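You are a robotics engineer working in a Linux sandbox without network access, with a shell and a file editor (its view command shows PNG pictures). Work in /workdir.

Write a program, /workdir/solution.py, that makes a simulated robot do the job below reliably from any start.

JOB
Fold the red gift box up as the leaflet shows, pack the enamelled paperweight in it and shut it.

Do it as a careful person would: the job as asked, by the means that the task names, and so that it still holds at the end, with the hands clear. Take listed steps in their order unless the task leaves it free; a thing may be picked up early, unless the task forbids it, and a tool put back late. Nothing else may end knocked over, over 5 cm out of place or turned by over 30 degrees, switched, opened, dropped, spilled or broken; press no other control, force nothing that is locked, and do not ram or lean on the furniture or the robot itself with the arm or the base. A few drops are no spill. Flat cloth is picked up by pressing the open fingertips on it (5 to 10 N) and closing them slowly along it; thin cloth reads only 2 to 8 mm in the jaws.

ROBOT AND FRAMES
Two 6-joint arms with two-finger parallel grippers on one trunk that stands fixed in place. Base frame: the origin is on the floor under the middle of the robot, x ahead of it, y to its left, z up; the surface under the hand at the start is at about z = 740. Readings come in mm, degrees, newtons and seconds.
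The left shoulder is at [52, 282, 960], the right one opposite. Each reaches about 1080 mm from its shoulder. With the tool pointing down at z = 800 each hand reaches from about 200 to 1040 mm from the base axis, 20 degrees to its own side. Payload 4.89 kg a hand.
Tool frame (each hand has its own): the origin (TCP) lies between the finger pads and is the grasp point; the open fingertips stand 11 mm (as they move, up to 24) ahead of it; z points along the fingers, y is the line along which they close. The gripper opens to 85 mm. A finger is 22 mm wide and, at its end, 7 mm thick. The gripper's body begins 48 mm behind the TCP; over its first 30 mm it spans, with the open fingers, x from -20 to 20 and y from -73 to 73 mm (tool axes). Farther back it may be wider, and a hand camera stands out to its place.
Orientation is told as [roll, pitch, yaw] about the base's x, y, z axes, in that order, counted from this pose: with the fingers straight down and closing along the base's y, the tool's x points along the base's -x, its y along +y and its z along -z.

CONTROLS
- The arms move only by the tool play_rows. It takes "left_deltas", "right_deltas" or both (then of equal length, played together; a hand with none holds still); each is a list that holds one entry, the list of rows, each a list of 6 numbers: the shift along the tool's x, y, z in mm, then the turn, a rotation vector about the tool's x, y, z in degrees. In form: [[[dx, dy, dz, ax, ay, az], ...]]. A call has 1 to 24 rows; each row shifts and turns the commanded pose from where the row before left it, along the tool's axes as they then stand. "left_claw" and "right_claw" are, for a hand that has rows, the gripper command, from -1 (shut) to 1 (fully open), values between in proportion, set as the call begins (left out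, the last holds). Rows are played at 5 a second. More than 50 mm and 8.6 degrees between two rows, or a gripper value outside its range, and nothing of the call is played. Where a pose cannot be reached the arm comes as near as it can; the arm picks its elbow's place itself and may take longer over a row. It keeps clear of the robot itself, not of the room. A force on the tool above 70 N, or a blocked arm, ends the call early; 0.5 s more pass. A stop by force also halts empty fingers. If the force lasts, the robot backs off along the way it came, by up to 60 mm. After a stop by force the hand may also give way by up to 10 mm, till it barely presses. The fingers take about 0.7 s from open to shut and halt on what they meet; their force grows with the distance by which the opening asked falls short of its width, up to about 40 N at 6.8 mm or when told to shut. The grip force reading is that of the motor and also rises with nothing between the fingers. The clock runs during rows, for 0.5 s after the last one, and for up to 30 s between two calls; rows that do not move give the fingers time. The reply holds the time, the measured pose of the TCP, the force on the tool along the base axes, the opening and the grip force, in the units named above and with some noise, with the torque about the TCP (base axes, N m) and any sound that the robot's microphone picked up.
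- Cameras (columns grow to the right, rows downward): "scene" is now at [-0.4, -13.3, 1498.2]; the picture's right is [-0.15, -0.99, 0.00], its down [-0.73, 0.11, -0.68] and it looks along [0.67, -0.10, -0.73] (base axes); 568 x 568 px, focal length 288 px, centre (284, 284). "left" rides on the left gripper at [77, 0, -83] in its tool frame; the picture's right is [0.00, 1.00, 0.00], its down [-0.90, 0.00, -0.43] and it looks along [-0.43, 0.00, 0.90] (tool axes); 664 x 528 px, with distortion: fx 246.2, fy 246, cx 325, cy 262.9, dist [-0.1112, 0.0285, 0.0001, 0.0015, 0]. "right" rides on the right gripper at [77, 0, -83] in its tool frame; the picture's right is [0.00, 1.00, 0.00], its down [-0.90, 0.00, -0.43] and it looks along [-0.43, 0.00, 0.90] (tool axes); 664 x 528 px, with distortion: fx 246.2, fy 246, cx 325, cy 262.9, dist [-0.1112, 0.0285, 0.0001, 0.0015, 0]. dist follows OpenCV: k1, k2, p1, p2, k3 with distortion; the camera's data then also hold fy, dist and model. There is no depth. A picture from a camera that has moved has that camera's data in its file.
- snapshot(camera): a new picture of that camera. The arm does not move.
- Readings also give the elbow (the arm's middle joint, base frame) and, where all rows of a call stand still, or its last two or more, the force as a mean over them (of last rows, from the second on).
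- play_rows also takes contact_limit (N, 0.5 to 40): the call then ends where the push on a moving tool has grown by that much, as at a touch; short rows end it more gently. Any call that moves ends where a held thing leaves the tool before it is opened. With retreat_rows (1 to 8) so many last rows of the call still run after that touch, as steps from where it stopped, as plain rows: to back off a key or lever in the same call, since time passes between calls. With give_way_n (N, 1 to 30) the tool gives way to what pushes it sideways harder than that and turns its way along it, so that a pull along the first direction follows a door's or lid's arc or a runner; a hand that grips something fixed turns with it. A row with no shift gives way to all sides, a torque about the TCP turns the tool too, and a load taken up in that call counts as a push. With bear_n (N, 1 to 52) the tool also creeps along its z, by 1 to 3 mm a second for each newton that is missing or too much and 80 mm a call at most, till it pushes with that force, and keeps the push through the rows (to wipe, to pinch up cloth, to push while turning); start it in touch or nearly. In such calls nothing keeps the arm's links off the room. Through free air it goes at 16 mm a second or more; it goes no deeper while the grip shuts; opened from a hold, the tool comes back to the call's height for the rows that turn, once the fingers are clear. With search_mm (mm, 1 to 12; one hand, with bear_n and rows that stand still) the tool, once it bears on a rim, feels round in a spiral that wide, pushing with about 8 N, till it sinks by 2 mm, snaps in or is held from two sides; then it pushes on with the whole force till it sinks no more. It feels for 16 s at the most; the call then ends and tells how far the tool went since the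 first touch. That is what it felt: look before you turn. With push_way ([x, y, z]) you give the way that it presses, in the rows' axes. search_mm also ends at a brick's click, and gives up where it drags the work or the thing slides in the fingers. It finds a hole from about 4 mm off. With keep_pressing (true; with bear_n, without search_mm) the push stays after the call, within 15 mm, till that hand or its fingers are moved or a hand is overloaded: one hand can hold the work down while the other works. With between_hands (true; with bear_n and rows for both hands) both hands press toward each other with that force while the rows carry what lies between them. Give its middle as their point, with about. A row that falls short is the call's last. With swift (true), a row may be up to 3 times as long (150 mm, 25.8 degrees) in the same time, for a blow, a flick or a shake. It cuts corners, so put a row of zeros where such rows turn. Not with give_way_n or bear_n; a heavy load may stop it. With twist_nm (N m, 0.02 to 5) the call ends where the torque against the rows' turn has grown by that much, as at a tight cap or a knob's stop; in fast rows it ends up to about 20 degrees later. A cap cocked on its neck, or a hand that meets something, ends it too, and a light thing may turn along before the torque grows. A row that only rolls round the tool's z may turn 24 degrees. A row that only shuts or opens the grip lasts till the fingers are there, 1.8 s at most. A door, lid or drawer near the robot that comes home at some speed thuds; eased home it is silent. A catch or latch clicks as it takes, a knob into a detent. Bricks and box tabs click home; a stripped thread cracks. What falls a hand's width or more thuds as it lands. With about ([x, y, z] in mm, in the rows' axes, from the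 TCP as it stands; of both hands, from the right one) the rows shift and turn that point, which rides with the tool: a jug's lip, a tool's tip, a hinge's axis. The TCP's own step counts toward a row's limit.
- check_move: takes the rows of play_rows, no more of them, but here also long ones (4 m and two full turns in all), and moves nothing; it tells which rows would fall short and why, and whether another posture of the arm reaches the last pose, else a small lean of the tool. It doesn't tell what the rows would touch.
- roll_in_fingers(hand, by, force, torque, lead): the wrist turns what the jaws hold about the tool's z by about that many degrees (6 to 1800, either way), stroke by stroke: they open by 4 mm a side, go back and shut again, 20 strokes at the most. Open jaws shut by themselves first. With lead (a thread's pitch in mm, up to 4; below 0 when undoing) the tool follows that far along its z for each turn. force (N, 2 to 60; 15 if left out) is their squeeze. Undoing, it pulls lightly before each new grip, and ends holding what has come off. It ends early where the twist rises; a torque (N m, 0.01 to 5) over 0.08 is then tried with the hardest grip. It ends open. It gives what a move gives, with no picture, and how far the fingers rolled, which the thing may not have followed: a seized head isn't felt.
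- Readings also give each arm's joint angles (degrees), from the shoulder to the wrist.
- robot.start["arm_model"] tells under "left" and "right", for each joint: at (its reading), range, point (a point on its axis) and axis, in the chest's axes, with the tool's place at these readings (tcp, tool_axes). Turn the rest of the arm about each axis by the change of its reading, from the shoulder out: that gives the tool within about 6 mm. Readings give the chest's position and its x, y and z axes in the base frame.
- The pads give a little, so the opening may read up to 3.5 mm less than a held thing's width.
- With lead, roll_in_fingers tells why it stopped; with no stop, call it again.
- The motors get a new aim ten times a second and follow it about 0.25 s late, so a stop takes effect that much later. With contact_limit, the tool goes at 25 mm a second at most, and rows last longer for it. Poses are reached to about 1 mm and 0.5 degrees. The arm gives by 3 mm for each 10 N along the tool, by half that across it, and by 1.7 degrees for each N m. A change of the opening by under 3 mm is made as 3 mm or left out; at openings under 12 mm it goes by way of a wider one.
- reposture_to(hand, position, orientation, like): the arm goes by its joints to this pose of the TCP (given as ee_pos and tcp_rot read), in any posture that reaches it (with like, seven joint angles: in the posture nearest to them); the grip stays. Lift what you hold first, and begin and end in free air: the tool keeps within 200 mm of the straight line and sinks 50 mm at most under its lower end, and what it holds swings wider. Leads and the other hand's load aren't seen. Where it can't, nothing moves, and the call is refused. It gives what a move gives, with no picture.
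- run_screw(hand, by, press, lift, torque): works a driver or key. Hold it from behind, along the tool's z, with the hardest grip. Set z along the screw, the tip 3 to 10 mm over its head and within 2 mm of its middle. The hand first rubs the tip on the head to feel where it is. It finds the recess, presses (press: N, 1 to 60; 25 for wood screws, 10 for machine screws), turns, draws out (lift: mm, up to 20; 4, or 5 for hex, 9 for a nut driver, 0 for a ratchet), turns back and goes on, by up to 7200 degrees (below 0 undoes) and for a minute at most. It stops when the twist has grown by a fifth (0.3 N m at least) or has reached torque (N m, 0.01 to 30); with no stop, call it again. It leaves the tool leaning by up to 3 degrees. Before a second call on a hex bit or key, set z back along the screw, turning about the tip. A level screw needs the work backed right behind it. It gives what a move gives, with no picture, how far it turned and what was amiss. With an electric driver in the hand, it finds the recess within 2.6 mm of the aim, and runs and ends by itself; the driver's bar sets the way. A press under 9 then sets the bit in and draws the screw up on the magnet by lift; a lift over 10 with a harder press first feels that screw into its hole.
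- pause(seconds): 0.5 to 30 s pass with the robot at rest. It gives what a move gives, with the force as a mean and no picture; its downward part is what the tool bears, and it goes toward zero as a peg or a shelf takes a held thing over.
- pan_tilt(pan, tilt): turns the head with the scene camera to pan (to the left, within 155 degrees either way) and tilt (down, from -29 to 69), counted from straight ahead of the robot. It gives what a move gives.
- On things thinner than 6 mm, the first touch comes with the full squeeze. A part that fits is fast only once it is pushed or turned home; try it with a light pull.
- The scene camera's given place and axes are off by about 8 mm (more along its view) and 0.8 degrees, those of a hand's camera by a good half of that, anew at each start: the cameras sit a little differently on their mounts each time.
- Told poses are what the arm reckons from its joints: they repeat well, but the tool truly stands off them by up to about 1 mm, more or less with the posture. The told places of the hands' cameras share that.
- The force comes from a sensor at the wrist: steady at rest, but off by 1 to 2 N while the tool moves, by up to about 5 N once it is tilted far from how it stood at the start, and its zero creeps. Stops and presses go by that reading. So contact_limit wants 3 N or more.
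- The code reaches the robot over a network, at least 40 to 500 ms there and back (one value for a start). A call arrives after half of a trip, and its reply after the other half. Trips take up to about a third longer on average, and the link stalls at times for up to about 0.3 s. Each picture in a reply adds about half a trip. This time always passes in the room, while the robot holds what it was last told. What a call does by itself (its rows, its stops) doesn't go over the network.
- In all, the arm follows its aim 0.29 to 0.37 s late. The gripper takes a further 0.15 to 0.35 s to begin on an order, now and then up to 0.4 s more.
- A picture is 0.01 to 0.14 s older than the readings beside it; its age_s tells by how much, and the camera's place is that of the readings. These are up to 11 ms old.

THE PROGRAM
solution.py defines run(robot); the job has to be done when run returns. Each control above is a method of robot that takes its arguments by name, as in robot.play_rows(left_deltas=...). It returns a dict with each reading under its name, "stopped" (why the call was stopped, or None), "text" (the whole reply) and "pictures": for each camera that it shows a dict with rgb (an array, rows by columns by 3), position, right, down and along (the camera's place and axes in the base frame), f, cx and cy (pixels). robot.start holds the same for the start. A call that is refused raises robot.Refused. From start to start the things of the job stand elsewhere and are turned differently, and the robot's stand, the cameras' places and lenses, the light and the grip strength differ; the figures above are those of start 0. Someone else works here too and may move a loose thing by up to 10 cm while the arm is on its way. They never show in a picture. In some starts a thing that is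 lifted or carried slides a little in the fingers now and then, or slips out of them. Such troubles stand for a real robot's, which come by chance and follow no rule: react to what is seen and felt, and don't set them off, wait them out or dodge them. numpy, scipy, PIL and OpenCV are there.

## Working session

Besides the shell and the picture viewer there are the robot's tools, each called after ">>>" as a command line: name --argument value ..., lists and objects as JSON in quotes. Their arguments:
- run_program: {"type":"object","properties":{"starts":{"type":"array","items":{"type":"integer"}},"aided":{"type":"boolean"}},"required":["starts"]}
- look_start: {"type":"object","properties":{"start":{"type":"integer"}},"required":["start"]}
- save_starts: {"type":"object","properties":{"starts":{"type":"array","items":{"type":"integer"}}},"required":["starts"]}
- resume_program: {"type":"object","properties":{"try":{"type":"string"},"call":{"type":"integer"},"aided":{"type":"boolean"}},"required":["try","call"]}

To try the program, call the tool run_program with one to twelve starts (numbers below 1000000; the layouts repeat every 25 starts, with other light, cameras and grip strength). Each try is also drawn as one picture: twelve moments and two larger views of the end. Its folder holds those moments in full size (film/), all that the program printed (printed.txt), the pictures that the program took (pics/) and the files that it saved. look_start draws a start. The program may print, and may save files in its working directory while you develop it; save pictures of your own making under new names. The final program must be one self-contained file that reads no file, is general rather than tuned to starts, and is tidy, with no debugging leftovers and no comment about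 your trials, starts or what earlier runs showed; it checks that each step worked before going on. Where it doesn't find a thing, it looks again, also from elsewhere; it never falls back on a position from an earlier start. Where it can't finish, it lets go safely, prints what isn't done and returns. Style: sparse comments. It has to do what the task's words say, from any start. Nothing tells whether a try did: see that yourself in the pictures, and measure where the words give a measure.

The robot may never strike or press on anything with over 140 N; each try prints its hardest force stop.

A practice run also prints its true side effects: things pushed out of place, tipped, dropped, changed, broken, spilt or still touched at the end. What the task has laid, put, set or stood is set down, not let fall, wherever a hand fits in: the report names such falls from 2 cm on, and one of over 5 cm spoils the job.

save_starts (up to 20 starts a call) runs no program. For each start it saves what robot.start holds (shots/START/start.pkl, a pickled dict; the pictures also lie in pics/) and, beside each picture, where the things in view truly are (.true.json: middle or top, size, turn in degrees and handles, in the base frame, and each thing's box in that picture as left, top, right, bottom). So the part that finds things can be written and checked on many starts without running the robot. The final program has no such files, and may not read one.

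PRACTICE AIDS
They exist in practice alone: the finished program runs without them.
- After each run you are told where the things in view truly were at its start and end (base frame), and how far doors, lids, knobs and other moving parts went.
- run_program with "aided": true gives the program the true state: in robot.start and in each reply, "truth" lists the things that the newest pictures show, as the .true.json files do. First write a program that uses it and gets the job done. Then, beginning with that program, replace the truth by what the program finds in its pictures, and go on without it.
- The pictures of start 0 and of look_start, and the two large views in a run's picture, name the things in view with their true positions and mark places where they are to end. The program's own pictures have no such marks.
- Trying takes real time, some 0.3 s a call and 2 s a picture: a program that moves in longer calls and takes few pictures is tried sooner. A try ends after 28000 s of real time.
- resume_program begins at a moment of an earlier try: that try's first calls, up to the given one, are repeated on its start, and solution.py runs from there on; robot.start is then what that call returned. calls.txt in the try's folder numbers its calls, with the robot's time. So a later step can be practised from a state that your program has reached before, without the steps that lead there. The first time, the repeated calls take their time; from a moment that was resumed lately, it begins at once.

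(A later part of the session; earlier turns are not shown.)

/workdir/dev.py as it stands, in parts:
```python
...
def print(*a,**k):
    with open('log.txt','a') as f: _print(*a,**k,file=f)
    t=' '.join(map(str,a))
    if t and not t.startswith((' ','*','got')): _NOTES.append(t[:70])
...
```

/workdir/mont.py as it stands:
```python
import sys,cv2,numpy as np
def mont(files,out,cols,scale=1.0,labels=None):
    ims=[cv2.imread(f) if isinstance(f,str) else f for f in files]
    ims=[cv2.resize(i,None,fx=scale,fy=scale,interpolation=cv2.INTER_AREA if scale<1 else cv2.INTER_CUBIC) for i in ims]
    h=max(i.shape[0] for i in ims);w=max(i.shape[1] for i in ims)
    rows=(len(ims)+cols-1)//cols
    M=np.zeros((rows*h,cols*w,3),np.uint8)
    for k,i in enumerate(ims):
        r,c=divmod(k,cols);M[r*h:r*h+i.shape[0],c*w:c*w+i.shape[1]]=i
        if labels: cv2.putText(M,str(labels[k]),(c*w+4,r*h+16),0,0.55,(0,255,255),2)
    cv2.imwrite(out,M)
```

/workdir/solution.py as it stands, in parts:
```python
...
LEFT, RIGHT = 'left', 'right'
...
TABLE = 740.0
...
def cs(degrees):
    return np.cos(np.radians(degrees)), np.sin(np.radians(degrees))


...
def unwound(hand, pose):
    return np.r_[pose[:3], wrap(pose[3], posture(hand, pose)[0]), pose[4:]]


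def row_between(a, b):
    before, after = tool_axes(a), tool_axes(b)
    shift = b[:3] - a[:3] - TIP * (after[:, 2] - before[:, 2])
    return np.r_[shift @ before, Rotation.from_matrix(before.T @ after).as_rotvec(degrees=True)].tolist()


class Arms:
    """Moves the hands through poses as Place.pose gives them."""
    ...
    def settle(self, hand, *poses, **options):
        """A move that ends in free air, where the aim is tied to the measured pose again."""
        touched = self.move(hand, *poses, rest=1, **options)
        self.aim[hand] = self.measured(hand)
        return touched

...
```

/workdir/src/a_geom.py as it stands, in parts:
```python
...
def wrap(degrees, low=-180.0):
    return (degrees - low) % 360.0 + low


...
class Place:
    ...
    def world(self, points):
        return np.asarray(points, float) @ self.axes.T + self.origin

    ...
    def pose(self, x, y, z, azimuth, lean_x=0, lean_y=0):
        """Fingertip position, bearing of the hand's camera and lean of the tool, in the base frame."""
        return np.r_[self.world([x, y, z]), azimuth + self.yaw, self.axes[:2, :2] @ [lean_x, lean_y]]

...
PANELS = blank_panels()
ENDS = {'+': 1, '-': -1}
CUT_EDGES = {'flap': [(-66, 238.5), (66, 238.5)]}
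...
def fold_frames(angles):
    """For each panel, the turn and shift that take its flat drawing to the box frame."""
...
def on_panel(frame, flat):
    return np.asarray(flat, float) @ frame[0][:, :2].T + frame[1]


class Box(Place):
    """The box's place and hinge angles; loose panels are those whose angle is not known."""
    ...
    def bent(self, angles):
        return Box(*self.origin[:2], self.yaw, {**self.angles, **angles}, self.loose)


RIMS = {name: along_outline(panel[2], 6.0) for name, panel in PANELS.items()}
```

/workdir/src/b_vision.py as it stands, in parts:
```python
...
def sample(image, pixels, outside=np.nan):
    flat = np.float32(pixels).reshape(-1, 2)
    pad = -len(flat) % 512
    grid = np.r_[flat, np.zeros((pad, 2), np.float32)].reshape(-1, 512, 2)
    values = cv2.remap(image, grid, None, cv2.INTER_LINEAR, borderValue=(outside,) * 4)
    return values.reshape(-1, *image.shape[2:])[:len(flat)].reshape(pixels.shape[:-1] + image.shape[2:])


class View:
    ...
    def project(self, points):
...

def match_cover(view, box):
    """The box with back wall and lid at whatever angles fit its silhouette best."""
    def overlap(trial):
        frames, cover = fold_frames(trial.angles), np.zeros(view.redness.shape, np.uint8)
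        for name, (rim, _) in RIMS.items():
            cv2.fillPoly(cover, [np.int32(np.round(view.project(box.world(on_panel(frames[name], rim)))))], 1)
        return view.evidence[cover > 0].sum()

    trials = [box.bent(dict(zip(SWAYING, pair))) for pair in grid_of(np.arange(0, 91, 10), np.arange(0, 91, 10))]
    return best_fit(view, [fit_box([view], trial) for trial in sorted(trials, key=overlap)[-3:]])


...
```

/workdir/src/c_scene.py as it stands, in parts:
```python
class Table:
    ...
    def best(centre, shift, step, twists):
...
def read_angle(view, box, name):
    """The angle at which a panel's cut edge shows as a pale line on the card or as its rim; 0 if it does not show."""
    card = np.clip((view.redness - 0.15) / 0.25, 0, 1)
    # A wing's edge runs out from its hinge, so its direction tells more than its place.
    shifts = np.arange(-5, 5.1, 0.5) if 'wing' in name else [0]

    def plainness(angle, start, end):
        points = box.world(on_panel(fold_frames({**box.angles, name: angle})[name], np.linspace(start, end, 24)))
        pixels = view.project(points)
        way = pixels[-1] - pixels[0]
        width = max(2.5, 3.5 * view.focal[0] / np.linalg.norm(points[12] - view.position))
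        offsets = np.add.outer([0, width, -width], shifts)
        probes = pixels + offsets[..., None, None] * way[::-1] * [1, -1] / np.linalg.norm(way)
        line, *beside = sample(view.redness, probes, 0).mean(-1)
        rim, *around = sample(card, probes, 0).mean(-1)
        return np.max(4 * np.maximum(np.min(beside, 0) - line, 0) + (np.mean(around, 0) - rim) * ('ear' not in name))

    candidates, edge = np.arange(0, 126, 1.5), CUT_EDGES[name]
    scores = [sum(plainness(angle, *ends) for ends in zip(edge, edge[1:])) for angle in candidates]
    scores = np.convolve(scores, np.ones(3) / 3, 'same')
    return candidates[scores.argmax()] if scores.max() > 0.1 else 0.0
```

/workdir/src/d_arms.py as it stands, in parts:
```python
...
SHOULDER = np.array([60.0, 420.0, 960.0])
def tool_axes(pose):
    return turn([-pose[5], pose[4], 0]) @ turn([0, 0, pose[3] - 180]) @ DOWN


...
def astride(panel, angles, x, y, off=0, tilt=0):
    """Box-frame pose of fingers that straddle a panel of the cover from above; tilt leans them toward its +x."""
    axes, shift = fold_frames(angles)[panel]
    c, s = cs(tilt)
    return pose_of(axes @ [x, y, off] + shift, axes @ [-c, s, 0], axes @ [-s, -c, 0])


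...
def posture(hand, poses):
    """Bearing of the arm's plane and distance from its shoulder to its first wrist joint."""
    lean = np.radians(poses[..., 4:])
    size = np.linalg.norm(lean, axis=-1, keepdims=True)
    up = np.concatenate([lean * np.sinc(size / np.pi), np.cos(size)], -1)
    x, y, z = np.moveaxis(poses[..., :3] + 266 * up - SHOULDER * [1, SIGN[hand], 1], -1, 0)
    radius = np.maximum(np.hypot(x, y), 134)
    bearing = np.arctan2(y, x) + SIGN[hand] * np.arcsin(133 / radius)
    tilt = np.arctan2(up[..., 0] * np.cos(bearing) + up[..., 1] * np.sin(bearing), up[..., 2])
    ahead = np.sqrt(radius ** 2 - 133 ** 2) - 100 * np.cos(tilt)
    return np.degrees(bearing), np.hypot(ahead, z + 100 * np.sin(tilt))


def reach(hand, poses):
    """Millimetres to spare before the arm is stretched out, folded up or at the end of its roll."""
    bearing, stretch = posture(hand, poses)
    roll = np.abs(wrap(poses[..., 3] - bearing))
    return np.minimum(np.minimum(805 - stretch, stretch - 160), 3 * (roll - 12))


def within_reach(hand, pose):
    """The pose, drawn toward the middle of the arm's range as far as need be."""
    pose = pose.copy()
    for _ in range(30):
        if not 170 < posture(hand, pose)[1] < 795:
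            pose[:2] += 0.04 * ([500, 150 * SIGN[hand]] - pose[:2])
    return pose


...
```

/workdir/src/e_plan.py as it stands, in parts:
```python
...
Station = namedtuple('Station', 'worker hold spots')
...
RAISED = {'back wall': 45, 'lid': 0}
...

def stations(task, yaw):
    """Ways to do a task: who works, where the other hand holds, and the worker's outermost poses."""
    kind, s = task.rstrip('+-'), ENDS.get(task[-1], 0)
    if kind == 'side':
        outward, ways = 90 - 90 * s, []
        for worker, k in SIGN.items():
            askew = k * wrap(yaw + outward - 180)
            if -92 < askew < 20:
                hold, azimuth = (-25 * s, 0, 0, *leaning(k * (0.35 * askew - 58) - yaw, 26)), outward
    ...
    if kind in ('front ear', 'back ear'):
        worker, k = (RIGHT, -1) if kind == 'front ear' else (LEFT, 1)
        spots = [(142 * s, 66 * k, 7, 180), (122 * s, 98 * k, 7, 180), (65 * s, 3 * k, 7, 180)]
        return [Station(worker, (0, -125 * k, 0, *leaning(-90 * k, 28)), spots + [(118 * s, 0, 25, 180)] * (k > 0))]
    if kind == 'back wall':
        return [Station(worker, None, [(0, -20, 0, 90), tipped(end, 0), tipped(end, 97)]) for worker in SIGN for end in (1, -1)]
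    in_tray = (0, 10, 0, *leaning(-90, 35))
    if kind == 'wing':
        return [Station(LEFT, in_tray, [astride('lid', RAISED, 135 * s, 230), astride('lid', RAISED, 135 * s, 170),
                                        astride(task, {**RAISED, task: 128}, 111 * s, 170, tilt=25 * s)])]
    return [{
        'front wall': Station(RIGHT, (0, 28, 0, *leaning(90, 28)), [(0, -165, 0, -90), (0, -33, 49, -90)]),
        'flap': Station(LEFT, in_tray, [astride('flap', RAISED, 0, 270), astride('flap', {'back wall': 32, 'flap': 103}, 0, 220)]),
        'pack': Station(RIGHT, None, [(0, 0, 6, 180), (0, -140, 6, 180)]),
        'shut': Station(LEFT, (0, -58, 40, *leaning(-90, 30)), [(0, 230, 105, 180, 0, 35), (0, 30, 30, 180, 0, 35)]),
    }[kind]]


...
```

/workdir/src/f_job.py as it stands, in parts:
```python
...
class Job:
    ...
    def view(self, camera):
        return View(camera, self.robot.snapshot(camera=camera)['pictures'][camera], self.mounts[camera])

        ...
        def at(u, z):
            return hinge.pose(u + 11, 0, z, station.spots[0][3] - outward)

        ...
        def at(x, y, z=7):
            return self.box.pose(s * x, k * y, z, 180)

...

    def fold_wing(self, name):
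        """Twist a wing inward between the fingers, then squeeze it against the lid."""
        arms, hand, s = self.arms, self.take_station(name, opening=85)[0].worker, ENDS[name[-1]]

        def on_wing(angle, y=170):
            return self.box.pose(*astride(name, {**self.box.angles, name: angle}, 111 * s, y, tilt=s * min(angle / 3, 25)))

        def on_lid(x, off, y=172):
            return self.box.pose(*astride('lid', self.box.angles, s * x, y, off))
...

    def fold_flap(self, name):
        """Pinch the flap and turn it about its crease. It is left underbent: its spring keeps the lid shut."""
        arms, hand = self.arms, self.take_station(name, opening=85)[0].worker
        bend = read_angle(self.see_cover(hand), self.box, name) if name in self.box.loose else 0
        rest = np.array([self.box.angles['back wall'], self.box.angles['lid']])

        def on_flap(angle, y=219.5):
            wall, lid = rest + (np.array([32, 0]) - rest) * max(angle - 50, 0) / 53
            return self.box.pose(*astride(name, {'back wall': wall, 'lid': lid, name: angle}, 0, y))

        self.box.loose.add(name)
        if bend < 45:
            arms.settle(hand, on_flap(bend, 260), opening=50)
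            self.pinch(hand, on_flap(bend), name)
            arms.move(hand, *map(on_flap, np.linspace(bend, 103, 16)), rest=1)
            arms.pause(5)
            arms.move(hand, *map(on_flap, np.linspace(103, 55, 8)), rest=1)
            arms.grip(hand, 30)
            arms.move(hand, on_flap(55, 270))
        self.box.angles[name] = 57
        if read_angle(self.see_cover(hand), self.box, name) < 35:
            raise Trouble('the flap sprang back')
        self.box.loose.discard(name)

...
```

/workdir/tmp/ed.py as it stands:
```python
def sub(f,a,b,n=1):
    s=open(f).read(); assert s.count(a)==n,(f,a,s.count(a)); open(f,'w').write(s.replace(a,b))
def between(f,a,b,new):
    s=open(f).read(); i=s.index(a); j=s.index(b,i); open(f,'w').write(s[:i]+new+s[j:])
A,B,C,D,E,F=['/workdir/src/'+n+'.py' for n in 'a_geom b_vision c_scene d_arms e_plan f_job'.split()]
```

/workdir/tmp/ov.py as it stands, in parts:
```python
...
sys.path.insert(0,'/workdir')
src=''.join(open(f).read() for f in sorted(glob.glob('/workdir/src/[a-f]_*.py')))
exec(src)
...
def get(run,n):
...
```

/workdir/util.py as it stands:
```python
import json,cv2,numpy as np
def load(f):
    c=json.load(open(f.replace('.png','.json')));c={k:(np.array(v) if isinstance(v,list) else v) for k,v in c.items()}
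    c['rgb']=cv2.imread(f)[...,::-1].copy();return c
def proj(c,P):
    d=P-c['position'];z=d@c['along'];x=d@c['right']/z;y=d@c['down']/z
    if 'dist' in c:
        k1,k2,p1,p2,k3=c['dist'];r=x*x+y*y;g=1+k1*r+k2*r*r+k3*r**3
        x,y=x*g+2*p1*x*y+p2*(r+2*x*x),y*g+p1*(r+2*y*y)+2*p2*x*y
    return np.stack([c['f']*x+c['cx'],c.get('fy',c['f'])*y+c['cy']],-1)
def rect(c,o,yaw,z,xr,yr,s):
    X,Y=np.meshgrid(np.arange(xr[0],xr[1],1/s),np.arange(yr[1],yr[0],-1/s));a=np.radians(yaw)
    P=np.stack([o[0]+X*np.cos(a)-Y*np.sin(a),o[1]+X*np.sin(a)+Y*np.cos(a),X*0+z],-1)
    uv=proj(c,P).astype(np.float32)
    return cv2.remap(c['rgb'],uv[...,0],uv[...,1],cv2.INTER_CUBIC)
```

View /workdir/tmp/a.png

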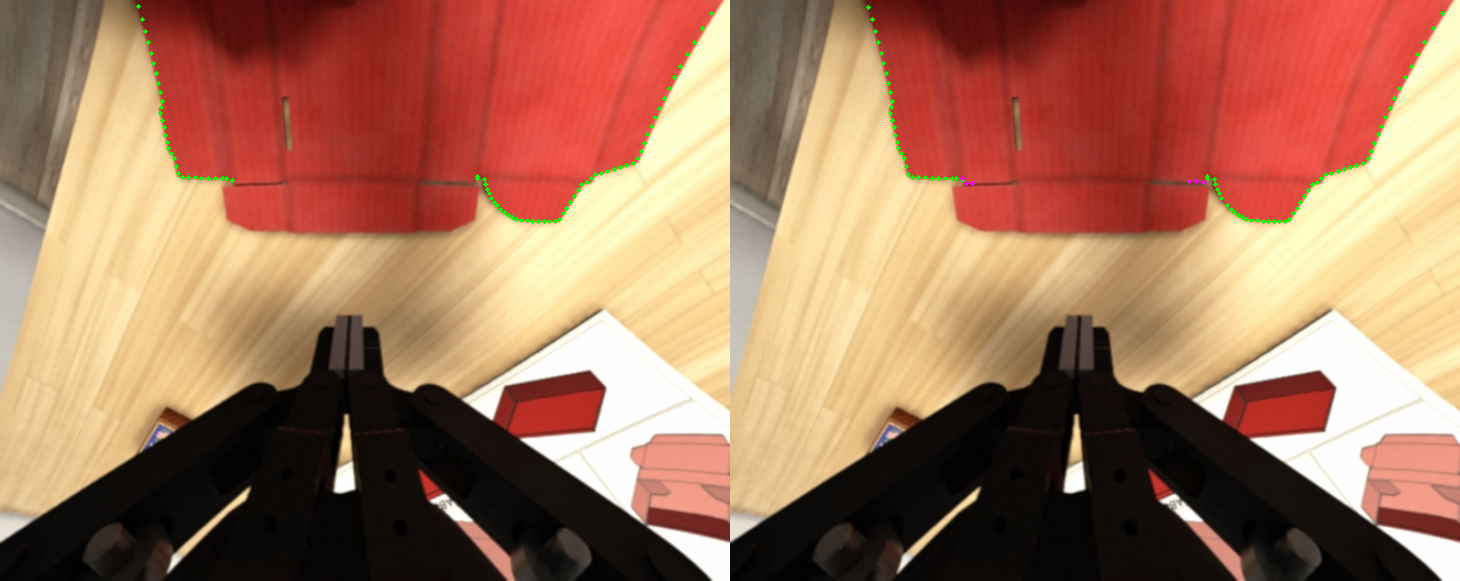

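```bash
cd /workdir && cat > tmp/t11.py <<'E'
import re,glob,sys
import numpy as np
pat=re.compile(r'@(\d+) ([lr]) \[([^\]]*)\] F\[([^\]]*)\] w(\d+)(.*)')
for f in sorted(glob.glob('runs/*/log.txt')):
    if f.split('/')[1][:3]<sys.argv[1]: continue
    rows=[]
    for l in open(f):
        m=pat.search(l)
        if m: rows.append((int(m[1]),m[2],np.array(m[3].split(),float),np.array(m[4].split(),float),m[6]))
    for i,r in enumerate(rows):
        if abs(r[2][2])<0.9 and i and 8<rows[i-1][2][2]<12.5 or (abs(r[2][2])<0.9 and i and 2<rows[i-1][2][2]<4.5 and r[3][2]>2 and rows[i-2][2][2]>8):
            seq=[];j=i+1
            while j<len(rows) and rows[j][2][2]<5: seq.append(rows[j]); j+=1
            s=' '.join(f'{q[2][2]:.1f}/{np.hypot(*q[3][:2]):.0f}' for q in seq)
            print(f.split('/')[1],r[0],r[1],f'z={r[2][2]:.1f} F={r[3][2]:.1f} |',s,'|',rows[j][4] if j<len(rows) else '')
E
python3 tmp/t11.py 040
```

```text
043_start0 35 l z=0.0 F=6.3 | 1.4/1 0.8/1 0.8/3 0.8/9 1.0/13 |  s-=48
043_start0 72 l z=0.0 F=4.2 | 1.7/0 0.5/1 1.8/5 2.0/10 1.7/12 1.7/16 |  s+=48
043_start0 168 r z=-0.2 F=4.0 | 0.9/1 0.5/1 1.0/5 0.5/10 0.8/13 |  fw=3 wt=33 iw=15
043_start0 210 l z=0.0 F=5.5 | 1.4/1 1.0/1 1.3/5 1.4/12 1.6/14 |  w+=46
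043_start0 267 l z=-0.1 F=4.8 | 1.3/1 0.8/1 1.1/4 1.1/9 1.1/13 1.2/19 1.0/20 1.1/20 1.1/22 |  fl=44
043_start12 34 l z=-0.1 F=5.9 | 1.0/1 1.4/1 0.5/5 0.5/12 1.1/15 |  s-=48
043_start12 62 l z=0.0 F=6.7 | 1.2/1 0.4/1 2.2/3 1.1/7 1.4/12 1.3/14 |  s+=47
043_start12 158 r z=-0.6 F=4.9 | 0.5/1 0.8/1 0.3/6 0.4/10 0.5/13 |  fw=2 wt=33 iw=15
043_start12 201 l z=0.0 F=6.6 | 0.5/1 1.0/0 1.4/2 1.3/5 1.6/11 1.5/13 1.5/13 1.2/15 |  w+=45
043_start12 232 l z=-0.2 F=5.7 | 1.3/1 0.4/2 1.0/6 0.7/12 0.8/12 0.4/15 |  w-=46
043_start12 261 l z=0.0 F=6.0 | 1.4/1 0.5/3 1.3/8 1.0/15 0.7/19 0.9/20 0.6/21 |  fl=44
043_start21 179 r z=-0.4 F=5.2 | 0.5/0 0.2/3 0.7/7 0.2/13 |  fw=4 wt=30 iw=15
043_start8 85 l z=0.0 F=5.3 | 0.6/0 1.1/1 1.0/3 1.7/8 2.6/14 1.7/14 1.6/17 |  s+=47
043_start8 182 r z=0.8 F=7.3 | 2.1/0 1.8/1 1.8/6 1.4/9 1.5/12 1.5/13 |  fw=2 wt=35 iw=15
043_start8 226 l z=-0.2 F=5.4 | 1.3/0 0.9/1 0.6/3 1.0/9 1.6/14 1.6/13 1.3/17 |  w+=46
043_start8 284 l z=-0.1 F=5.2 | 1.4/1 0.9/1 1.1/6 1.1/11 1.3/14 1.2/19 1.1/21 |  fl=46
043_start9 34 r z=-0.2 F=4.6 | 1.2/1 1.1/1 1.1/7 1.0/15 |  s-=47
044_start8 14 l z=0.1 F=5.5 | 0.8/1 0.9/0 0.8/6 1.4/9 |  l=2
044_start8 37 l z=0.0 F=6.0 | 1.1/0 1.0/1 1.4/1 0.3/5 0.9/6 2.1/9 |  bw=32 l=18 fl=3
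044_start8 62 l z=-0.1 F=4.2 | 1.3/1 1.0/1 0.4/1 1.4/1 1.5/4 1.0/9 |  bw=34 l=17
044_start8 87 l z=0.0 F=4.5 | 1.8/0 1.3/1 0.9/1 0.8/1 1.5/5 1.1/7 1.5/9 |  bw=35 l=16
044_start8 113 l z=0.2 F=7.3 | 1.5/1 1.3/1 0.7/1 1.5/1 1.6/3 1.8/7 1.4/10 |  bw=35 l=16
045_start8 14 l z=-0.1 F=6.4 | 0.4/1 2.1/1 1.2/4 1.3/9 1.3/14 1.4/14 1.4/17 |  l=8
045_start8 69 l z=-0.1 F=5.2 | 1.0/1 0.8/1 1.5/1 0.9/1 0.6/1 0.4/1 1.1/1 0.8/1 1.4/1 0.4/1 |  
045_start8 96 l z=0.0 F=6.1 | 1.3/1 1.2/1 0.9/1 1.7/0 0.2/1 1.1/1 1.0/0 0.8/1 1.6/1 1.1/1 |  
045_start8 123 l z=-0.1 F=4.9 | 1.6/1 0.2/1 0.9/1 1.8/1 0.4/1 1.2/1 0.7/1 1.5/1 0.8/1 0.2/1 |  
051_start1 34 l z=-0.2 F=7.1 | 1.1/0 0.1/0 0.5/4 0.5/11 0.6/13 0.9/14 |  s+=47
051_start1 72 r z=0.1 F=4.5 | 1.7/0 1.2/0 0.5/3 0.6/8 0.7/13 0.8/13 0.9/15 |  s-=49
051_start1 170 r z=0.0 F=4.1 | 1.3/0 0.9/3 1.3/5 0.8/11 0.7/13 |  fw=3 wt=32 iw=15
051_start17 45 l z=0.0 F=0.5 |  |  
051_start17 62 l z=0.0 F=2.4 |  |  
051_start17 79 l z=0.0 F=6.1 | 1.2/0 1.4/1 0.7/5 0.7/13 0.7/13 0.8/13 0.8/16 |  s-=48
051_start17 118 l z=0.2 F=4.4 | 1.3/0 1.5/3 1.8/9 1.6/12 1.8/14 |  s+=46
051_start17 213 r z=-0.1 F=5.8 | 1.1/1 0.3/1 1.6/3 0.5/11 0.6/11 0.6/14 |  fw=2 wt=33 iw=15
051_start2 35 l z=0.7 F=6.0 | 2.0/0 1.9/0 1.8/5 1.8/8 1.9/15 |  s-=47
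051_start2 167 r z=0.6 F=6.1 | 1.8/0 1.6/0 2.3/3 2.1/9 2.1/11 2.1/11 2.0/14 |  wt=32 iw=15
051_start5 34 r z=-0.3 F=4.9 | 1.0/0 0.7/1 0.6/4 0.6/9 0.7/14 |  s+=46
051_start5 169 r z=-0.2 F=4.7 | 0.9/0 0.5/1 1.3/4 0.6/9 0.9/12 |  fw=3 wt=31 iw=15
051_start6 34 r z=-0.6 F=3.2 | 0.1/0 1.2/2 0.7/7 0.7/13 0.6/14 |  s-=46
051_start6 72 l z=0.1 F=3.6 | 1.5/0 1.3/1 1.4/5 2.4/10 2.3/13 |  s+=47
051_start6 167 r z=-0.6 F=3.2 | 0.7/0 0.4/0 0.0/3 0.3/8 0.4/11 0.5/13 |  fw=4 wt=31 iw=15
051_start9 34 r z=-0.5 F=5.5 | 0.4/1 0.8/1 0.8/7 0.9/12 1.0/16 |  s-=46
051_start9 73 l z=0.0 F=3.8 | 1.3/0 0.7/0 1.9/4 1.9/9 1.6/11 1.6/14 1.4/16 |  s+=4
```

```bash
cd /workdir && cat src/[a-d]_*.py > solution.py && cat >> solution.py <<'E'
def run(robot):
    import pickle
    arms=Arms(robot); rng=np.random.default_rng(0); hand=LEFT
    arms.settle(RIGHT,np.array([430,-370,TABLE+290,240,0,0.]))
    arms.settle(hand,np.array([450,200,TABLE+200,180,0,0.]),opening=50)
    data=[]
    for n in range(500):
        lean=rng.choice([0,28,35,45,55]); lb=rng.uniform(20,200) if rng.random()<.7 else rng.uniform(-180,180)
        az=rng.uniform(80,280); z=rng.choice([0,20,60,100,130,180]); b=rng.uniform(-65,15)
        poses=[unwound(hand,np.array([60+r*cs(b)[0],420+r*cs(b)[1],TABLE+z,az,lean*cs(lb)[0],lean*cs(lb)[1]])) for r in np.linspace(560,170,22)]
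        poses=[(arms.aim[hand]+poses[0])/2]+poses
        rows=[row_between(a,b) for a,b in zip([arms.aim[hand]]+poses,poses)]
        try: t=robot.check_move(**{hand+'_deltas':[rows]})['text']
        except robot.Refused as e: continue
        data.append((poses,t))
    pickle.dump(data,open('probe.pkl','wb'))
E
```

```text
(no output)
```

>>> run_program --starts '[0]'

```text
start 0: the program ran to its end; ended at 66 s after 502 calls; force stops 0; side effects: none; picture: runs/052_start0/film.png
truly, at the start (base frame, mm): red gift box middle [761.0, 145.0, 741.0], turned -38.0 degrees; enamelled paperweight middle [756.0, -298.0, 751.0], turned 126.0 degrees; red gift box inside top [762.0, 146.0, 743.0], turned -38.0 degrees; red gift box left side middle [671.0, 214.0, 741.0], turned to 0.0 degrees (shut 90.0, open 0.0); red gift box left back ear middle [719.0, 275.0, 741.0], turned to 0.0 degrees (shut 90.0, open 0.0); red gift box left front ear middle [622.0, 151.0, 741.0], turned to -0.0 degrees (shut 90.0, open 0.0); red gift box left lid wing middle [773.0, 329.0, 741.0], turned to 0.0 degrees (shut 90.0, open 0.0); red gift box back wall middle [808.0, 207.0, 741.0], turned to -0.0 degrees (shut 90.0, open 0.0); red gift box front wall middle [713.0, 83.0, 741.0], turned to -0.0 degrees (shut 90.0, open 0.0); red gift box wall top middle [698.0, 63.0, 741.0], turned to -0.0 degrees (shut 90.0, open 0.0); red gift box lid middle [853.0, 265.0, 741.0], turned to -0.0 degrees (shut 90.0, open 0.0); red gift box inner wall middle [683.0, 44.0, 741.0], turned to -0.0 degrees (shut 90.0, open 0.0); red gift box lid flap middle [895.0, 319.0, 741.0], turned to 0.0 degrees (shut 90.0, open 0.0); red gift box right side middle [850.0, 76.0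, 741.0], turned to 0.0 degrees (shut 90.0, open 0.0); red gift box right back ear middle [897.0, 137.0, 741.0], turned to 0.0 degrees (shut 90.0, open 0.0); red gift box right front ear middle [801.0, 12.0, 741.0], turned to -0.0 degrees (shut 90.0, open 0.0)
truly, at the end (base frame, mm): red gift box middle [761.0, 145.0, 741.0], turned -38.0 degrees; enamelled paperweight middle [756.0, -298.0, 751.0], turned 126.0 degrees; red gift box inside top [762.0, 146.0, 743.0], turned -38.0 degrees; red gift box left front ear middle [622.0, 151.0, 741.0], turned to -0.0 degrees (shut 90.0, open 0.0); red gift box left side middle [671.0, 214.0, 741.0], turned to 0.0 degrees (shut 90.0, open 0.0); red gift box left back ear middle [719.0, 275.0, 741.0], turned to 0.0 degrees (shut 90.0, open 0.0); red gift box inner wall middle [683.0, 44.0, 741.0], turned to -0.0 degrees (shut 90.0, open 0.0); red gift box wall top middle [698.0, 63.0, 741.0], turned to -0.0 degrees (shut 90.0, open 0.0); red gift box front wall middle [713.0, 83.0, 741.0], turned to -0.0 degrees (shut 90.0, open 0.0); red gift box left lid wing middle [773.0, 329.0, 741.0], turned to 0.0 degrees (shut 90.0, open 0.0); red gift box back wall middle [808.0, 207.0, 741.0], turned to -0.0 degrees (shut 90.0, open 0.0)
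truly, parts that move: red gift box left side turns from 90 (shut) to 0 (open) degrees: 0 at the start, 0 to 0 on the way, 0 at the end; red gift box left back ear turns from 90 (shut) to 0 (open) degrees: 0 at the start, 0 to 0 on the way, 0 at the end; red gift box left front ear turns from 90 (shut) to 0 (open) degrees: -0 at the start, -0 to -0 on the way, -0 at the end; red gift box left lid wing turns from 90 (shut) to 0 (open) degrees: 0 at the start, 0 to 0 on the way, 0 at the end; red gift box back wall turns from 90 (shut) to 0 (open) degrees: -0 at the start, -0 to -0 on the way, -0 at the end; red gift box front wall turns from 90 (shut) to 0 (open) degrees: -0 at the start, -0 to -0 on the way, -0 at the end; red gift box wall top turns from 90 (shut) to 0 (open) degrees: -0 at the start, -0 to -0 on the way, -0 at the end; red gift box lid turns from 90 (shut) to 0 (open) degrees: -0 at the start, -0 to -0 on the way, -0 at the end
```

```bash
cd /workdir && cat > tmp/t12.py <<'E'
import sys,glob,pickle,collections
src=''.join(open(f).read() for f in sorted(glob.glob('/workdir/src/[a-f]_*.py'))); exec(src)
import matplotlib; matplotlib.use('Agg'); import matplotlib.pyplot as plt
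data=pickle.load(open('runs/052_start0/probe.pkl','rb'))
why=collections.Counter(); B=[];G=[]
for poses,t in data:
    m=re.search(r'\(row (\d+): ([^;)]*)',t)
    why[m and m[2]]+=1
    k=int(m[1])-1 if m else len(poses)
    G+=poses[1:k]
    if m and k>=2: B.append((poses[k],m[2]))
print(why)
def feats(p):
    up=-tool_axes(p)[:,2]; w=p[:3]+266*up-SHOULDER
    b,s=posture(LEFT,p)
    return np.hypot(*w[:2]),w[2],s,b,np.hypot(*(p[:2]-SHOULDER[:2])),p[0],abs(wrap(p[3]-b))
g=np.array([feats(p) for p in G]); 
fig,ax=plt.subplots(1,3,figsize=(18,6))
for a,(i,j) in zip(ax,[(0,1),(0,2),(5,2)]):
    a.plot(g[:,i],g[:,j],'g.',ms=2)
    for w,c in zip([w for w in why if w],'rbkmc'):
        b=np.array([feats(p) for p,x in B if x==w]).reshape(-1,7); a.plot(b[:,i],b[:,j],c+'x',label=w[:40])
    a.grid()
ax[0].legend(); plt.savefig('tmp/a.png',dpi=80)
pickle.dump((G,B),open('tmp/probe2.pkl','wb'))
E
python3 tmp/t12.py
```

```text
Traceback (most recent call last):
  File "/workdir/tmp/t12.py", line 3, in <module>
    import matplotlib; matplotlib.use('Agg'); import matplotlib.pyplot as plt
    ^^^^^^^^^^^^^^^^^
ModuleNotFoundError: No module named 'matplotlib'
```

View /workdir/tmp/a.png

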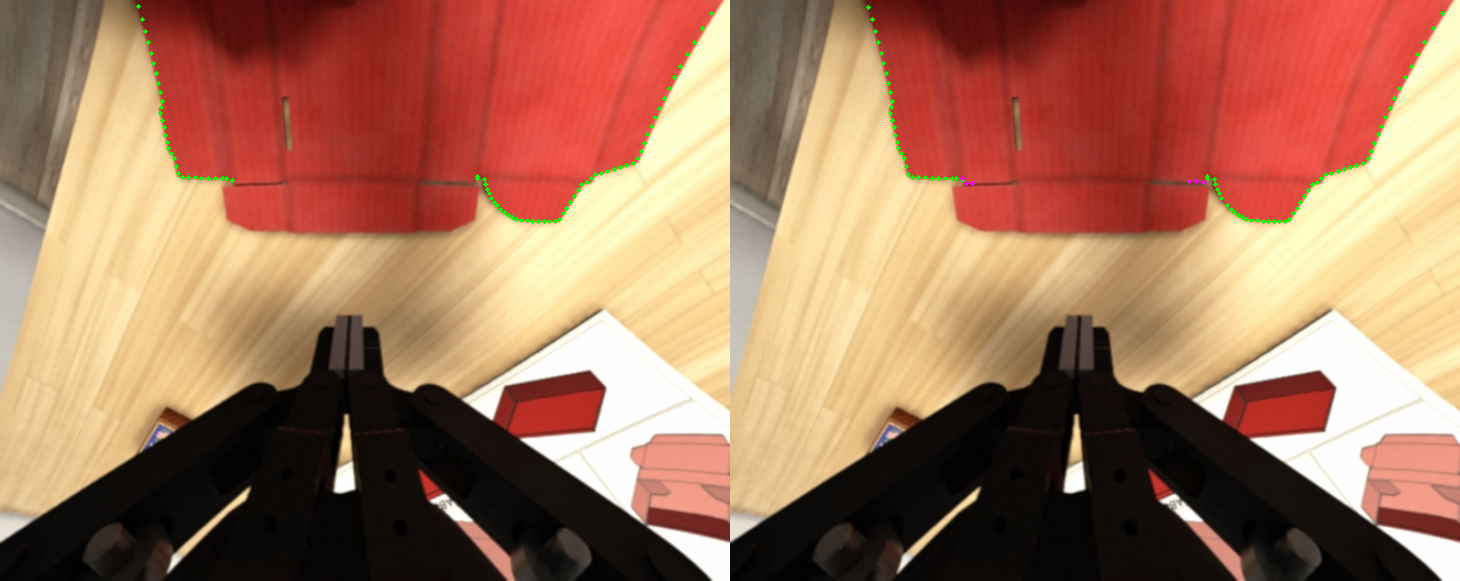

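```bash
cd /workdir && python3 - <<'E'
s=open('tmp/t12.py').read()
s=s.replace("import matplotlib; matplotlib.use('Agg'); import matplotlib.pyplot as plt\n","")
s=s[:s.index("fig,ax")]+'''
im=np.full((500,1500,3),255,np.uint8)
for n,(i,j,x0,y0) in enumerate([(0,1,50,-150),(0,2,50,50),(5,2,100,50)]):
    def P(f): return (int(500*n+np.clip(f[i]-x0,0,499)),int(499-np.clip(f[j]-y0,0,499)))
    for v in range(-200,700,100):
        if 0<=v-x0<500: cv2.line(im,(500*n+v-x0,0),(500*n+v-x0,500),(200,200,200)); cv2.putText(im,str(v),(500*n+v-x0,495),0,.4,(0,0,0))
        if 0<=v-y0<500: cv2.line(im,(500*n,499-v+y0),(500*n+499,499-v+y0),(200,200,200)); cv2.putText(im,str(v),(500*n,499-v+y0),0,.4,(0,0,0))
    for f in g: cv2.circle(im,P(f),1,(0,180,0),-1)
    for w,c in zip([w for w in why if w],[(0,0,255),(255,0,0),(0,0,0),(255,0,255),(0,128,255)]):
        for p,x in B:
            if x==w: cv2.circle(im,P(feats(p)),3,c,-1)
cv2.imwrite('tmp/a.png',im)
pickle.dump((G,B),open('tmp/probe2.pkl','wb'))
'''
open('tmp/t12.py','w').write(s)
E
python3 tmp/t12.py
```

```text
Counter({"the arm would meet the robot's body": 401, None: 96, 'joint 6 at its end (1 is at the shoulder': 2, 'the arm would meet the other arm': 1})
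```

View /workdir/tmp/a.png

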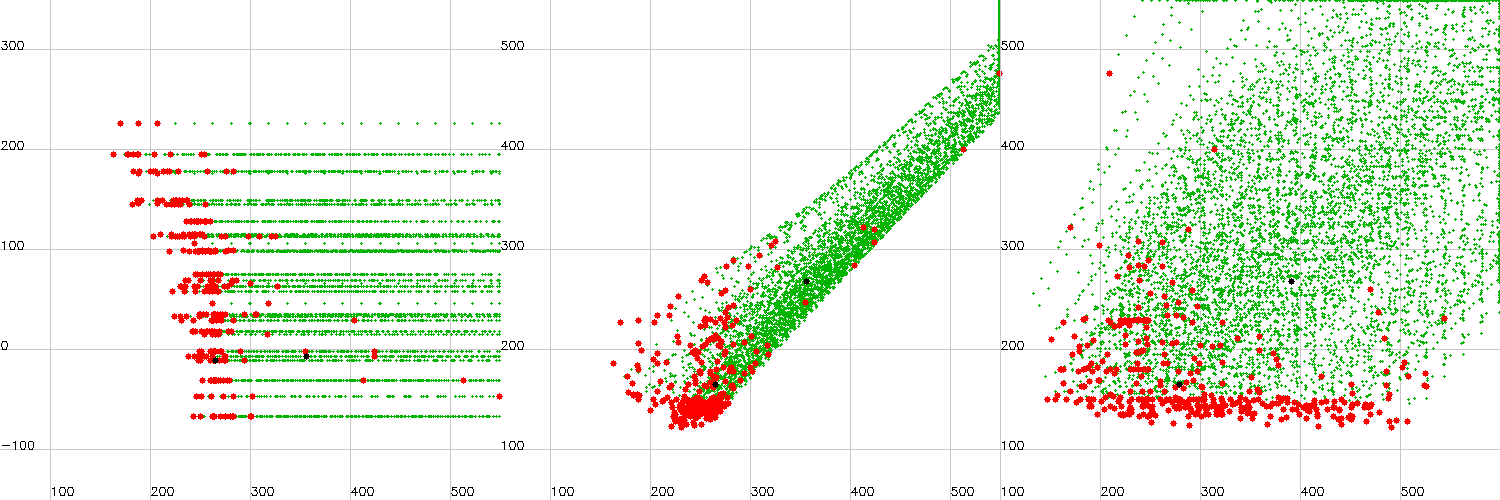

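```bash
cd /workdir && cat > tmp/t13.py <<'E'
import sys,glob,pickle,collections
src=''.join(open(f).read() for f in sorted(glob.glob('/workdir/src/[a-f]_*.py'))); exec(src)
np.set_printoptions(precision=0,suppress=True,linewidth=200)
G,B=pickle.load(open('tmp/probe2.pkl','rb'))
G=np.array(G);B=np.array([p for p,w in B if 'body' in w])
def pt(P,h): return np.array([p[:3]-h*tool_axes(p)[:,2] for p in P])
def rad(P,h,c=(60,420)): return np.linalg.norm(pt(P,h)[:,:2]-c,axis=1)
sg,sb=posture(LEFT,G)[1],posture(LEFT,B)[1]
for h in (100,150,200,266):
  for c in ((60,420),(60,380),(60,340),(60,300)):
    rg,rb=rad(G,h,c),rad(B,h,c)
    rest=np.sort(rb[sb>160])[::-1]
    t=rest[8]
    print(h,c,rest[:14],'lost',((rg<t)&(sg>160)).sum())
rb=rad(B,200,(60,380))
for p,r,s in sorted(zip(B,rb,sb),key=lambda x:-x[1]*(x[2]>160))[:14]: print(p-[0,0,TABLE,0,0,0],round(r),round(s))
box=Box(372,62,-15,RAISED)
for a in (0,40,80,88,96,128):
    p=box.pose(*astride('wing-',{**RAISED,'wing-':a},-111,170,tilt=-min(a/3,25)))
    print(a,p,posture(LEFT,p),rad([p],266),rad([p],200,(60,380)))
E
python3 tmp/t13.py
```

```text
100 (60, 420) [511. 483. 426. 417. 409. 405. 392. 391. 389. 387. 387. 387. 387. 386.] lost 3186
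100 (60, 380) [474. 446. 408. 402. 395. 394. 390. 383. 381. 378. 376. 373. 373. 372.] lost 3326
100 (60, 340) [438. 415. 409. 405. 405. 399. 394. 381. 379. 377. 371. 369. 358. 350.] lost 3517
100 (60, 300) [425. 420. 419. 413. 411. 402. 387. 381. 379. 373. 370. 364. 347. 344.] lost 3687
150 (60, 420) [509. 464. 458. 391. 389. 389. 388. 364. 358. 355. 354. 350. 347. 346.] lost 2506
150 (60, 380) [471. 426. 421. 367. 363. 358. 355. 354. 353. 350. 349. 349. 348. 337.] lost 2628
150 (60, 340) [434. 389. 385. 374. 372. 370. 367. 358. 347. 341. 337. 333. 330. 318.] lost 2685
150 (60, 300) [396. 394. 386. 385. 384. 371. 352. 350. 350. 346. 341. 334. 324. 323.] lost 2881
200 (60, 420) [509. 498. 446. 402. 394. 375. 367. 350. 329. 324. 320. 319. 318. 312.] lost 1743
200 (60, 380) [471. 461. 408. 362. 354. 337. 333. 330. 326. 324. 322. 316. 315. 308.] lost 1915
200 (60, 340) [432. 425. 370. 353. 336. 333. 333. 331. 323. 317. 317. 314. 313. 312.] lost 1993
200 (60, 300) [394. 389. 378. 363. 355. 349. 347. 345. 341. 339. 334. 332. 331. 330.] lost 2572
266 (60, 420) [551. 514. 424. 424. 414. 405. 355. 327. 325. 322. 319. 317. 310. 307.] lost 1676
266 (60, 380) [514. 474. 385. 384. 380. 365. 354. 342. 321. 319. 316. 313. 312. 309.] lost 1745
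266 (60, 340) [478. 435. 384. 362. 348. 346. 346. 344. 344. 338. 335. 333. 333. 332.] lost 2500
266 (60, 300) [441. 415. 395. 385. 385. 377. 372. 365. 364. 363. 363. 361. 360. 359.] lost 3021
[315. -37.   0. 189. -43. -12.] 471 399
[210. 118.  20. 234.  12. -54.] 461 476
[289. -50.   0. 132. -33.  13.] 408 319
[262. 105.  60. 277. -48. -28.] 362 306
[239.  70.  60.  95. -43. -13.] 354 283
[279.  28.   0. 126. -34.  10.] 337 247
[171. 223.   0. 192.  22. -39.] 333 321
[487. 472.   0. 194. -48.  26.] 330 164
[545. 447.   0. 113. -54. -10.] 326 231
[471. 127.   0. 221. -52.  18.] 324 260
[526. 445.  60. 115. -54.  11.] 322 162
[525. 466.  60. 168. -55.   3.] 316 163
[502. 270.  20. 119. -43.  35.] 315 182
[526. 457.  60. 201. -54.  -9.] 308 175
0 [300. 223. 822. 165.  12.  43.] (np.float64(24.302255498055356), np.float64(200.9375404522983)) [289.] [278.]
40 [ 303.  211.  833. -151.   -1.   38.] (np.float64(22.084793427247543), np.float64(151.93787789423064)) [242.] [243.]
80 [ 315.  202.  838. -113.    1.   21.] (np.float64(1.920894885235009), np.float64(203.09768251689314)) [288.] [280.]
88 [ 318.  200.  839. -107.    4.   20.] (np.float64(0.4933027798669775), np.float64(223.7256914659315)) [307.] [295.]
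96 [ 321.  200.  838. -100.    8.   19.] (np.float64(-0.4016179638820874), np.float64(243.70770380616148)) [326.] [310.]
128 [334. 200. 835. -73.  21.  19.] (np.float64(-0.13757874595213734), np.float64(312.6020242555413)) [392.] [364.]
```

```bash
cd /workdir && cp tmp/t8.py tmp/t8_old.py && cat tmp/t8.py && python3 - <<'E'
import sys; sys.path.insert(0,'tmp')
from ed import *
sub(D,'''"""Bearing of the arm's plane and distance from its shoulder to its first wrist joint."""''','''"""Bearing of the arm's plane, and millimetres to spare before the arm is stretched out or folded up."""''')
sub(D,'''    return np.degrees(bearing), np.hypot(ahead, z + 100 * np.sin(tilt))
''','''    stretch = np.hypot(ahead, z + 100 * np.sin(tilt))
    return np.degrees(bearing), np.min([805 - stretch, stretch - 160, radius - 285], 0)
''')
between(D,"def reach(hand","def within_reach",'''def reach(hand, poses):
    """Millimetres to spare, the wrist's roll included."""
    bearing, spare = posture(hand, poses)
    return np.minimum(spare, 3 * (np.abs(wrap(poses[..., 3] - bearing)) - 12))


''')
sub(D,"if not 170 < posture(hand, pose)[1] < 795:","if posture(hand, pose)[1] < 5:")
sub(E,'''        return [Station(LEFT, in_tray, [astride('lid', RAISED, 135 * s, 230), astride('lid', RAISED, 135 * s, 170),
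                                        astride(task, {**RAISED, task: 128}, 111 * s, 170, tilt=25 * s)])]
''','''        spots = [astride('lid', RAISED, 135 * s, y) for y in (230, 170)]
        return [Station(LEFT, in_tray, spots + [on_wing(task, RAISED, angle, 170) for angle in (35, 60, 128)])]
''')
sub(E,'''def stations(task, yaw):''','''def on_wing(name, angles, angle, y):
    s = ENDS[name[-1]]
    return astride(name, {**angles, name: angle}, 111 * s, y, tilt=s * min(angle / 3, 25))


def stations(task, yaw):''')
s=open(F).read()
i=s.index("    def fold_wing(self"); j=s.index("    def fold_flap(self")
t=s[i:j].replace("""        def on_wing(angle, y=170):
            return self.box.pose(*astride(name, {**self.box.angles, name: angle}, 111 * s, y, tilt=s * min(angle / 3, 25)))
""","""        def at(angle, y=170):
            return self.box.pose(*ONWING(name, self.box.angles, angle, y))
""").replace("on_wing","at").replace("ONWING","on_wing")
open(F,'w').write(s[:i]+t+s[j:])

between(B,"def match_cover(","    trials = [",'''def card_mask(view, box, names):
    """Where in the picture these panels would show."""
    frames, mask = fold_frames(box.angles), np.zeros(view.redness.shape, np.uint8)
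    for name in names:
        cv2.fillPoly(mask, [np.int32(np.round(view.project(box.world(on_panel(frames[name], RIMS[name][0])))))], 1)
    return mask > 0


def match_cover(view, box):
    """The box with back wall and lid at whatever angles fit its silhouette best."""
    def overlap(trial):
        return view.evidence[card_mask(view, trial, PANELS)].sum()

''')
between(C,"    candidates, edge = np.arange","    scores = np.convolve",'''    beside = ~card_mask(view, box, [other for other, panel in PANELS.items() if name not in (other, panel[0])])
    candidates, edge = np.arange(0, 126, 1.5), CUT_EDGES[name]
    masks = [card_mask(view, box.bent({name: angle}), [name]) for angle in candidates]
    area = max(mask.sum() for mask in masks) + 1
    scores = [sum(plainness(angle, *ends) for ends in zip(edge, edge[1:])) + view.evidence[mask & beside].sum() / area
              for angle, mask in zip(candidates, masks)]
''')
sub(C,"line, *beside = sample(view.redness, probes, 0).mean(-1)","line, *flanks = sample(view.redness, probes, 0).mean(-1)")
sub(C,"np.min(beside, 0) - line","np.min(flanks, 0) - line")
E
python3 tmp/t8.py 051
```

```text
import sys; sys.path.insert(0,'/workdir/tmp')
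from ov import *
import os
data=[]
for d in sorted(glob.glob('/workdir/runs/0[2-9]*')):
    if len(sys.argv)>1 and not os.path.basename(d).startswith(sys.argv[1]): continue
    for f in sorted(glob.glob(d+'/look_*.pkl')):
        k=pickle.load(open(f,'rb')); tag=k['tag']
        if tag in CUT_EDGES and tag in k['loose'] and tag in k['truth'] and k['angles'].get(tag,0)>40:
            data.append((os.path.basename(d),f[-7:-4]))
E={}
for run,n in data:
    try: v,b,k,pic=get(run,n)
    except Exception: continue
    A=b.angles; names=sorted([x for x in k['loose'] if x in CUT_EDGES],key=lambda n:'side' not in n)
    for name in names:
        t=k['truth'][name]['now']; A[name]=read_angle(v,b,name)
        E.setdefault((k['tag'],name),[]).append(round(A[name]-t))
for k in sorted(E): print(k,E[k])
('back ear+', 'back ear+') [0, 1, 2, 1, 1]
('back ear+', 'back ear-') [34, 56, 58, 14, 14]
('back ear+', 'side+') [-2, -3, -2, -3, -4]
('back ear-', 'back ear-') [1, 1, 1, 0, 1]
('back ear-', 'side-') [0, 0, -1, -1, 0]
('flap', 'flap') [-14, -6, -6, -4]
('front ear+', 'back ear+') [69, 67, 67, 68, 14, 50, 1, 1, 51, 1, 73, 51, 1]
('front ear+', 'back ear-') [34, 76, 18, 34, 37, 39, 16, 15, 39, 16, 15, 40, 67]
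('front ear+', 'front ear+') [0, 0, -1, 1, 0, 10, 2, 26, 10, 2, 26, 12, 2]
('front ear+', 'front ear-') [109, 116, 114, 109, 109, 111, 15, 15, 111, 15, 15, 109, 16]
('front ear+', 'side+') [-3, -3, -2, -3, -3, 59, 7, 13, 59, 7, 13, 59, 31]
('front ear-', 'back ear+') [16, 15, 14, 14, 14]
('front ear-', 'back ear-') [13, 20, 18, 13, 13]
('front ear-', 'front ear-') [2, 0, 0, 0, 0]
('front ear-', 'side-') [0, 0, 0, -1, 0]
('side+', 'back ear+') [15, 37, 38, 13, 35, 1]
('side+', 'back ear-') [20, 18, 13, 15]
('side+', 'front ear+') [129, 33, 32, 132, 31, 52]
('side+', 'front ear-') [20, 18, 13, 15]
('side+', 'side+') [1, 0, -1, 1, 0, 11]
('side-', 'back ear+') [15, 122]
('side-', 'back ear-') [13, 20, 18, 13, 13, 15]
('side-', 'front ear+') [15, 113]
('side-', 'front ear-') [13, 20, 18, 128, 13, 15]
('side-', 'side-') [1, 1, 2, 1, 1, 1]
('wing+', 'wing+') [33, 2, 0, 1, 3]
('wing-', 'wing-') [2, 2, 1, 0]
```

```bash
cd /workdir && cat > tmp/t8.py <<'E'
import sys; sys.path.insert(0,'/workdir/tmp')
from ov import *
import os
E={}
for d in sorted(glob.glob('/workdir/runs/*')):
    if not any(os.path.basename(d).startswith(a) for a in sys.argv[1:]): continue
    for f in sorted(glob.glob(d+'/look_*.pkl')):
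        k=pickle.load(open(f,'rb')); tag=k['tag']; run,n=os.path.basename(d),f[-7:-4]
        if tag in CUT_EDGES and tag in k['loose'] and tag in k['truth'] and k['angles'].get(tag,0)>40:
            v,b,k,pic=get(run,n)
            if tag=='flap': b.loose.discard('back wall'); b=match_cover(v,b)
            for name in (['side'+tag[-1]] if 'ear' in tag else [])+[tag]:
                t=k['truth'][name]['now']; b.angles[name]=a=read_angle(v,b,name)
                E.setdefault((tag,name),[]).append(round(a-t))
                if abs(a-t)>8: print(run,n,name,round(t),a)
for k in sorted(E): print(k,E[k])
E
python3 tmp/t8.py 051_start1 051_start2 051_start5 051_start6 043
```

```text
043_start12 137 side- 79 88.5
051_start1 241 wing+ 88 121.5
('back ear+', 'back ear+') [0, 1, 1, 2, 0, 1, 2, 1, 1]
('back ear+', 'side+') [-3, -3, -4, -2, -2, -3, -2, -3, -4]
('back ear-', 'back ear-') [0, 2, 0, 0, 1, 1, 1, 0, 1]
('back ear-', 'side-') [0, 10, -1, 0, 0, 0, -1, -1, 0]
('flap', 'flap') [1, 3, 2, 0, 3, 6, 6, 3]
('front ear+', 'front ear+') [0, 0, -1, 0, 0, 0, -1, 1, 0]
('front ear+', 'side+') [-4, -1, -4, -2, -3, -3, -2, -3, -3]
('front ear-', 'front ear-') [1, 2, 1, 0, 2, 0, 0, 0, 0]
('front ear-', 'side-') [0, 0, 1, 0, 0, 0, 0, -1, 0]
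('side+', 'side+') [-1, 0, -1, -1, 1, 0, -1, 1, 0]
('side-', 'side-') [-2, -1, 0, 0, 0, 2, 1, 1, 2, 1, 1]
('wing+', 'wing+') [4, 3, 3, 3, 33, 2, 0, 1, 3]
('wing-', 'wing-') [-2, 1, 1, 1, 2, 2, 1, 0]
```

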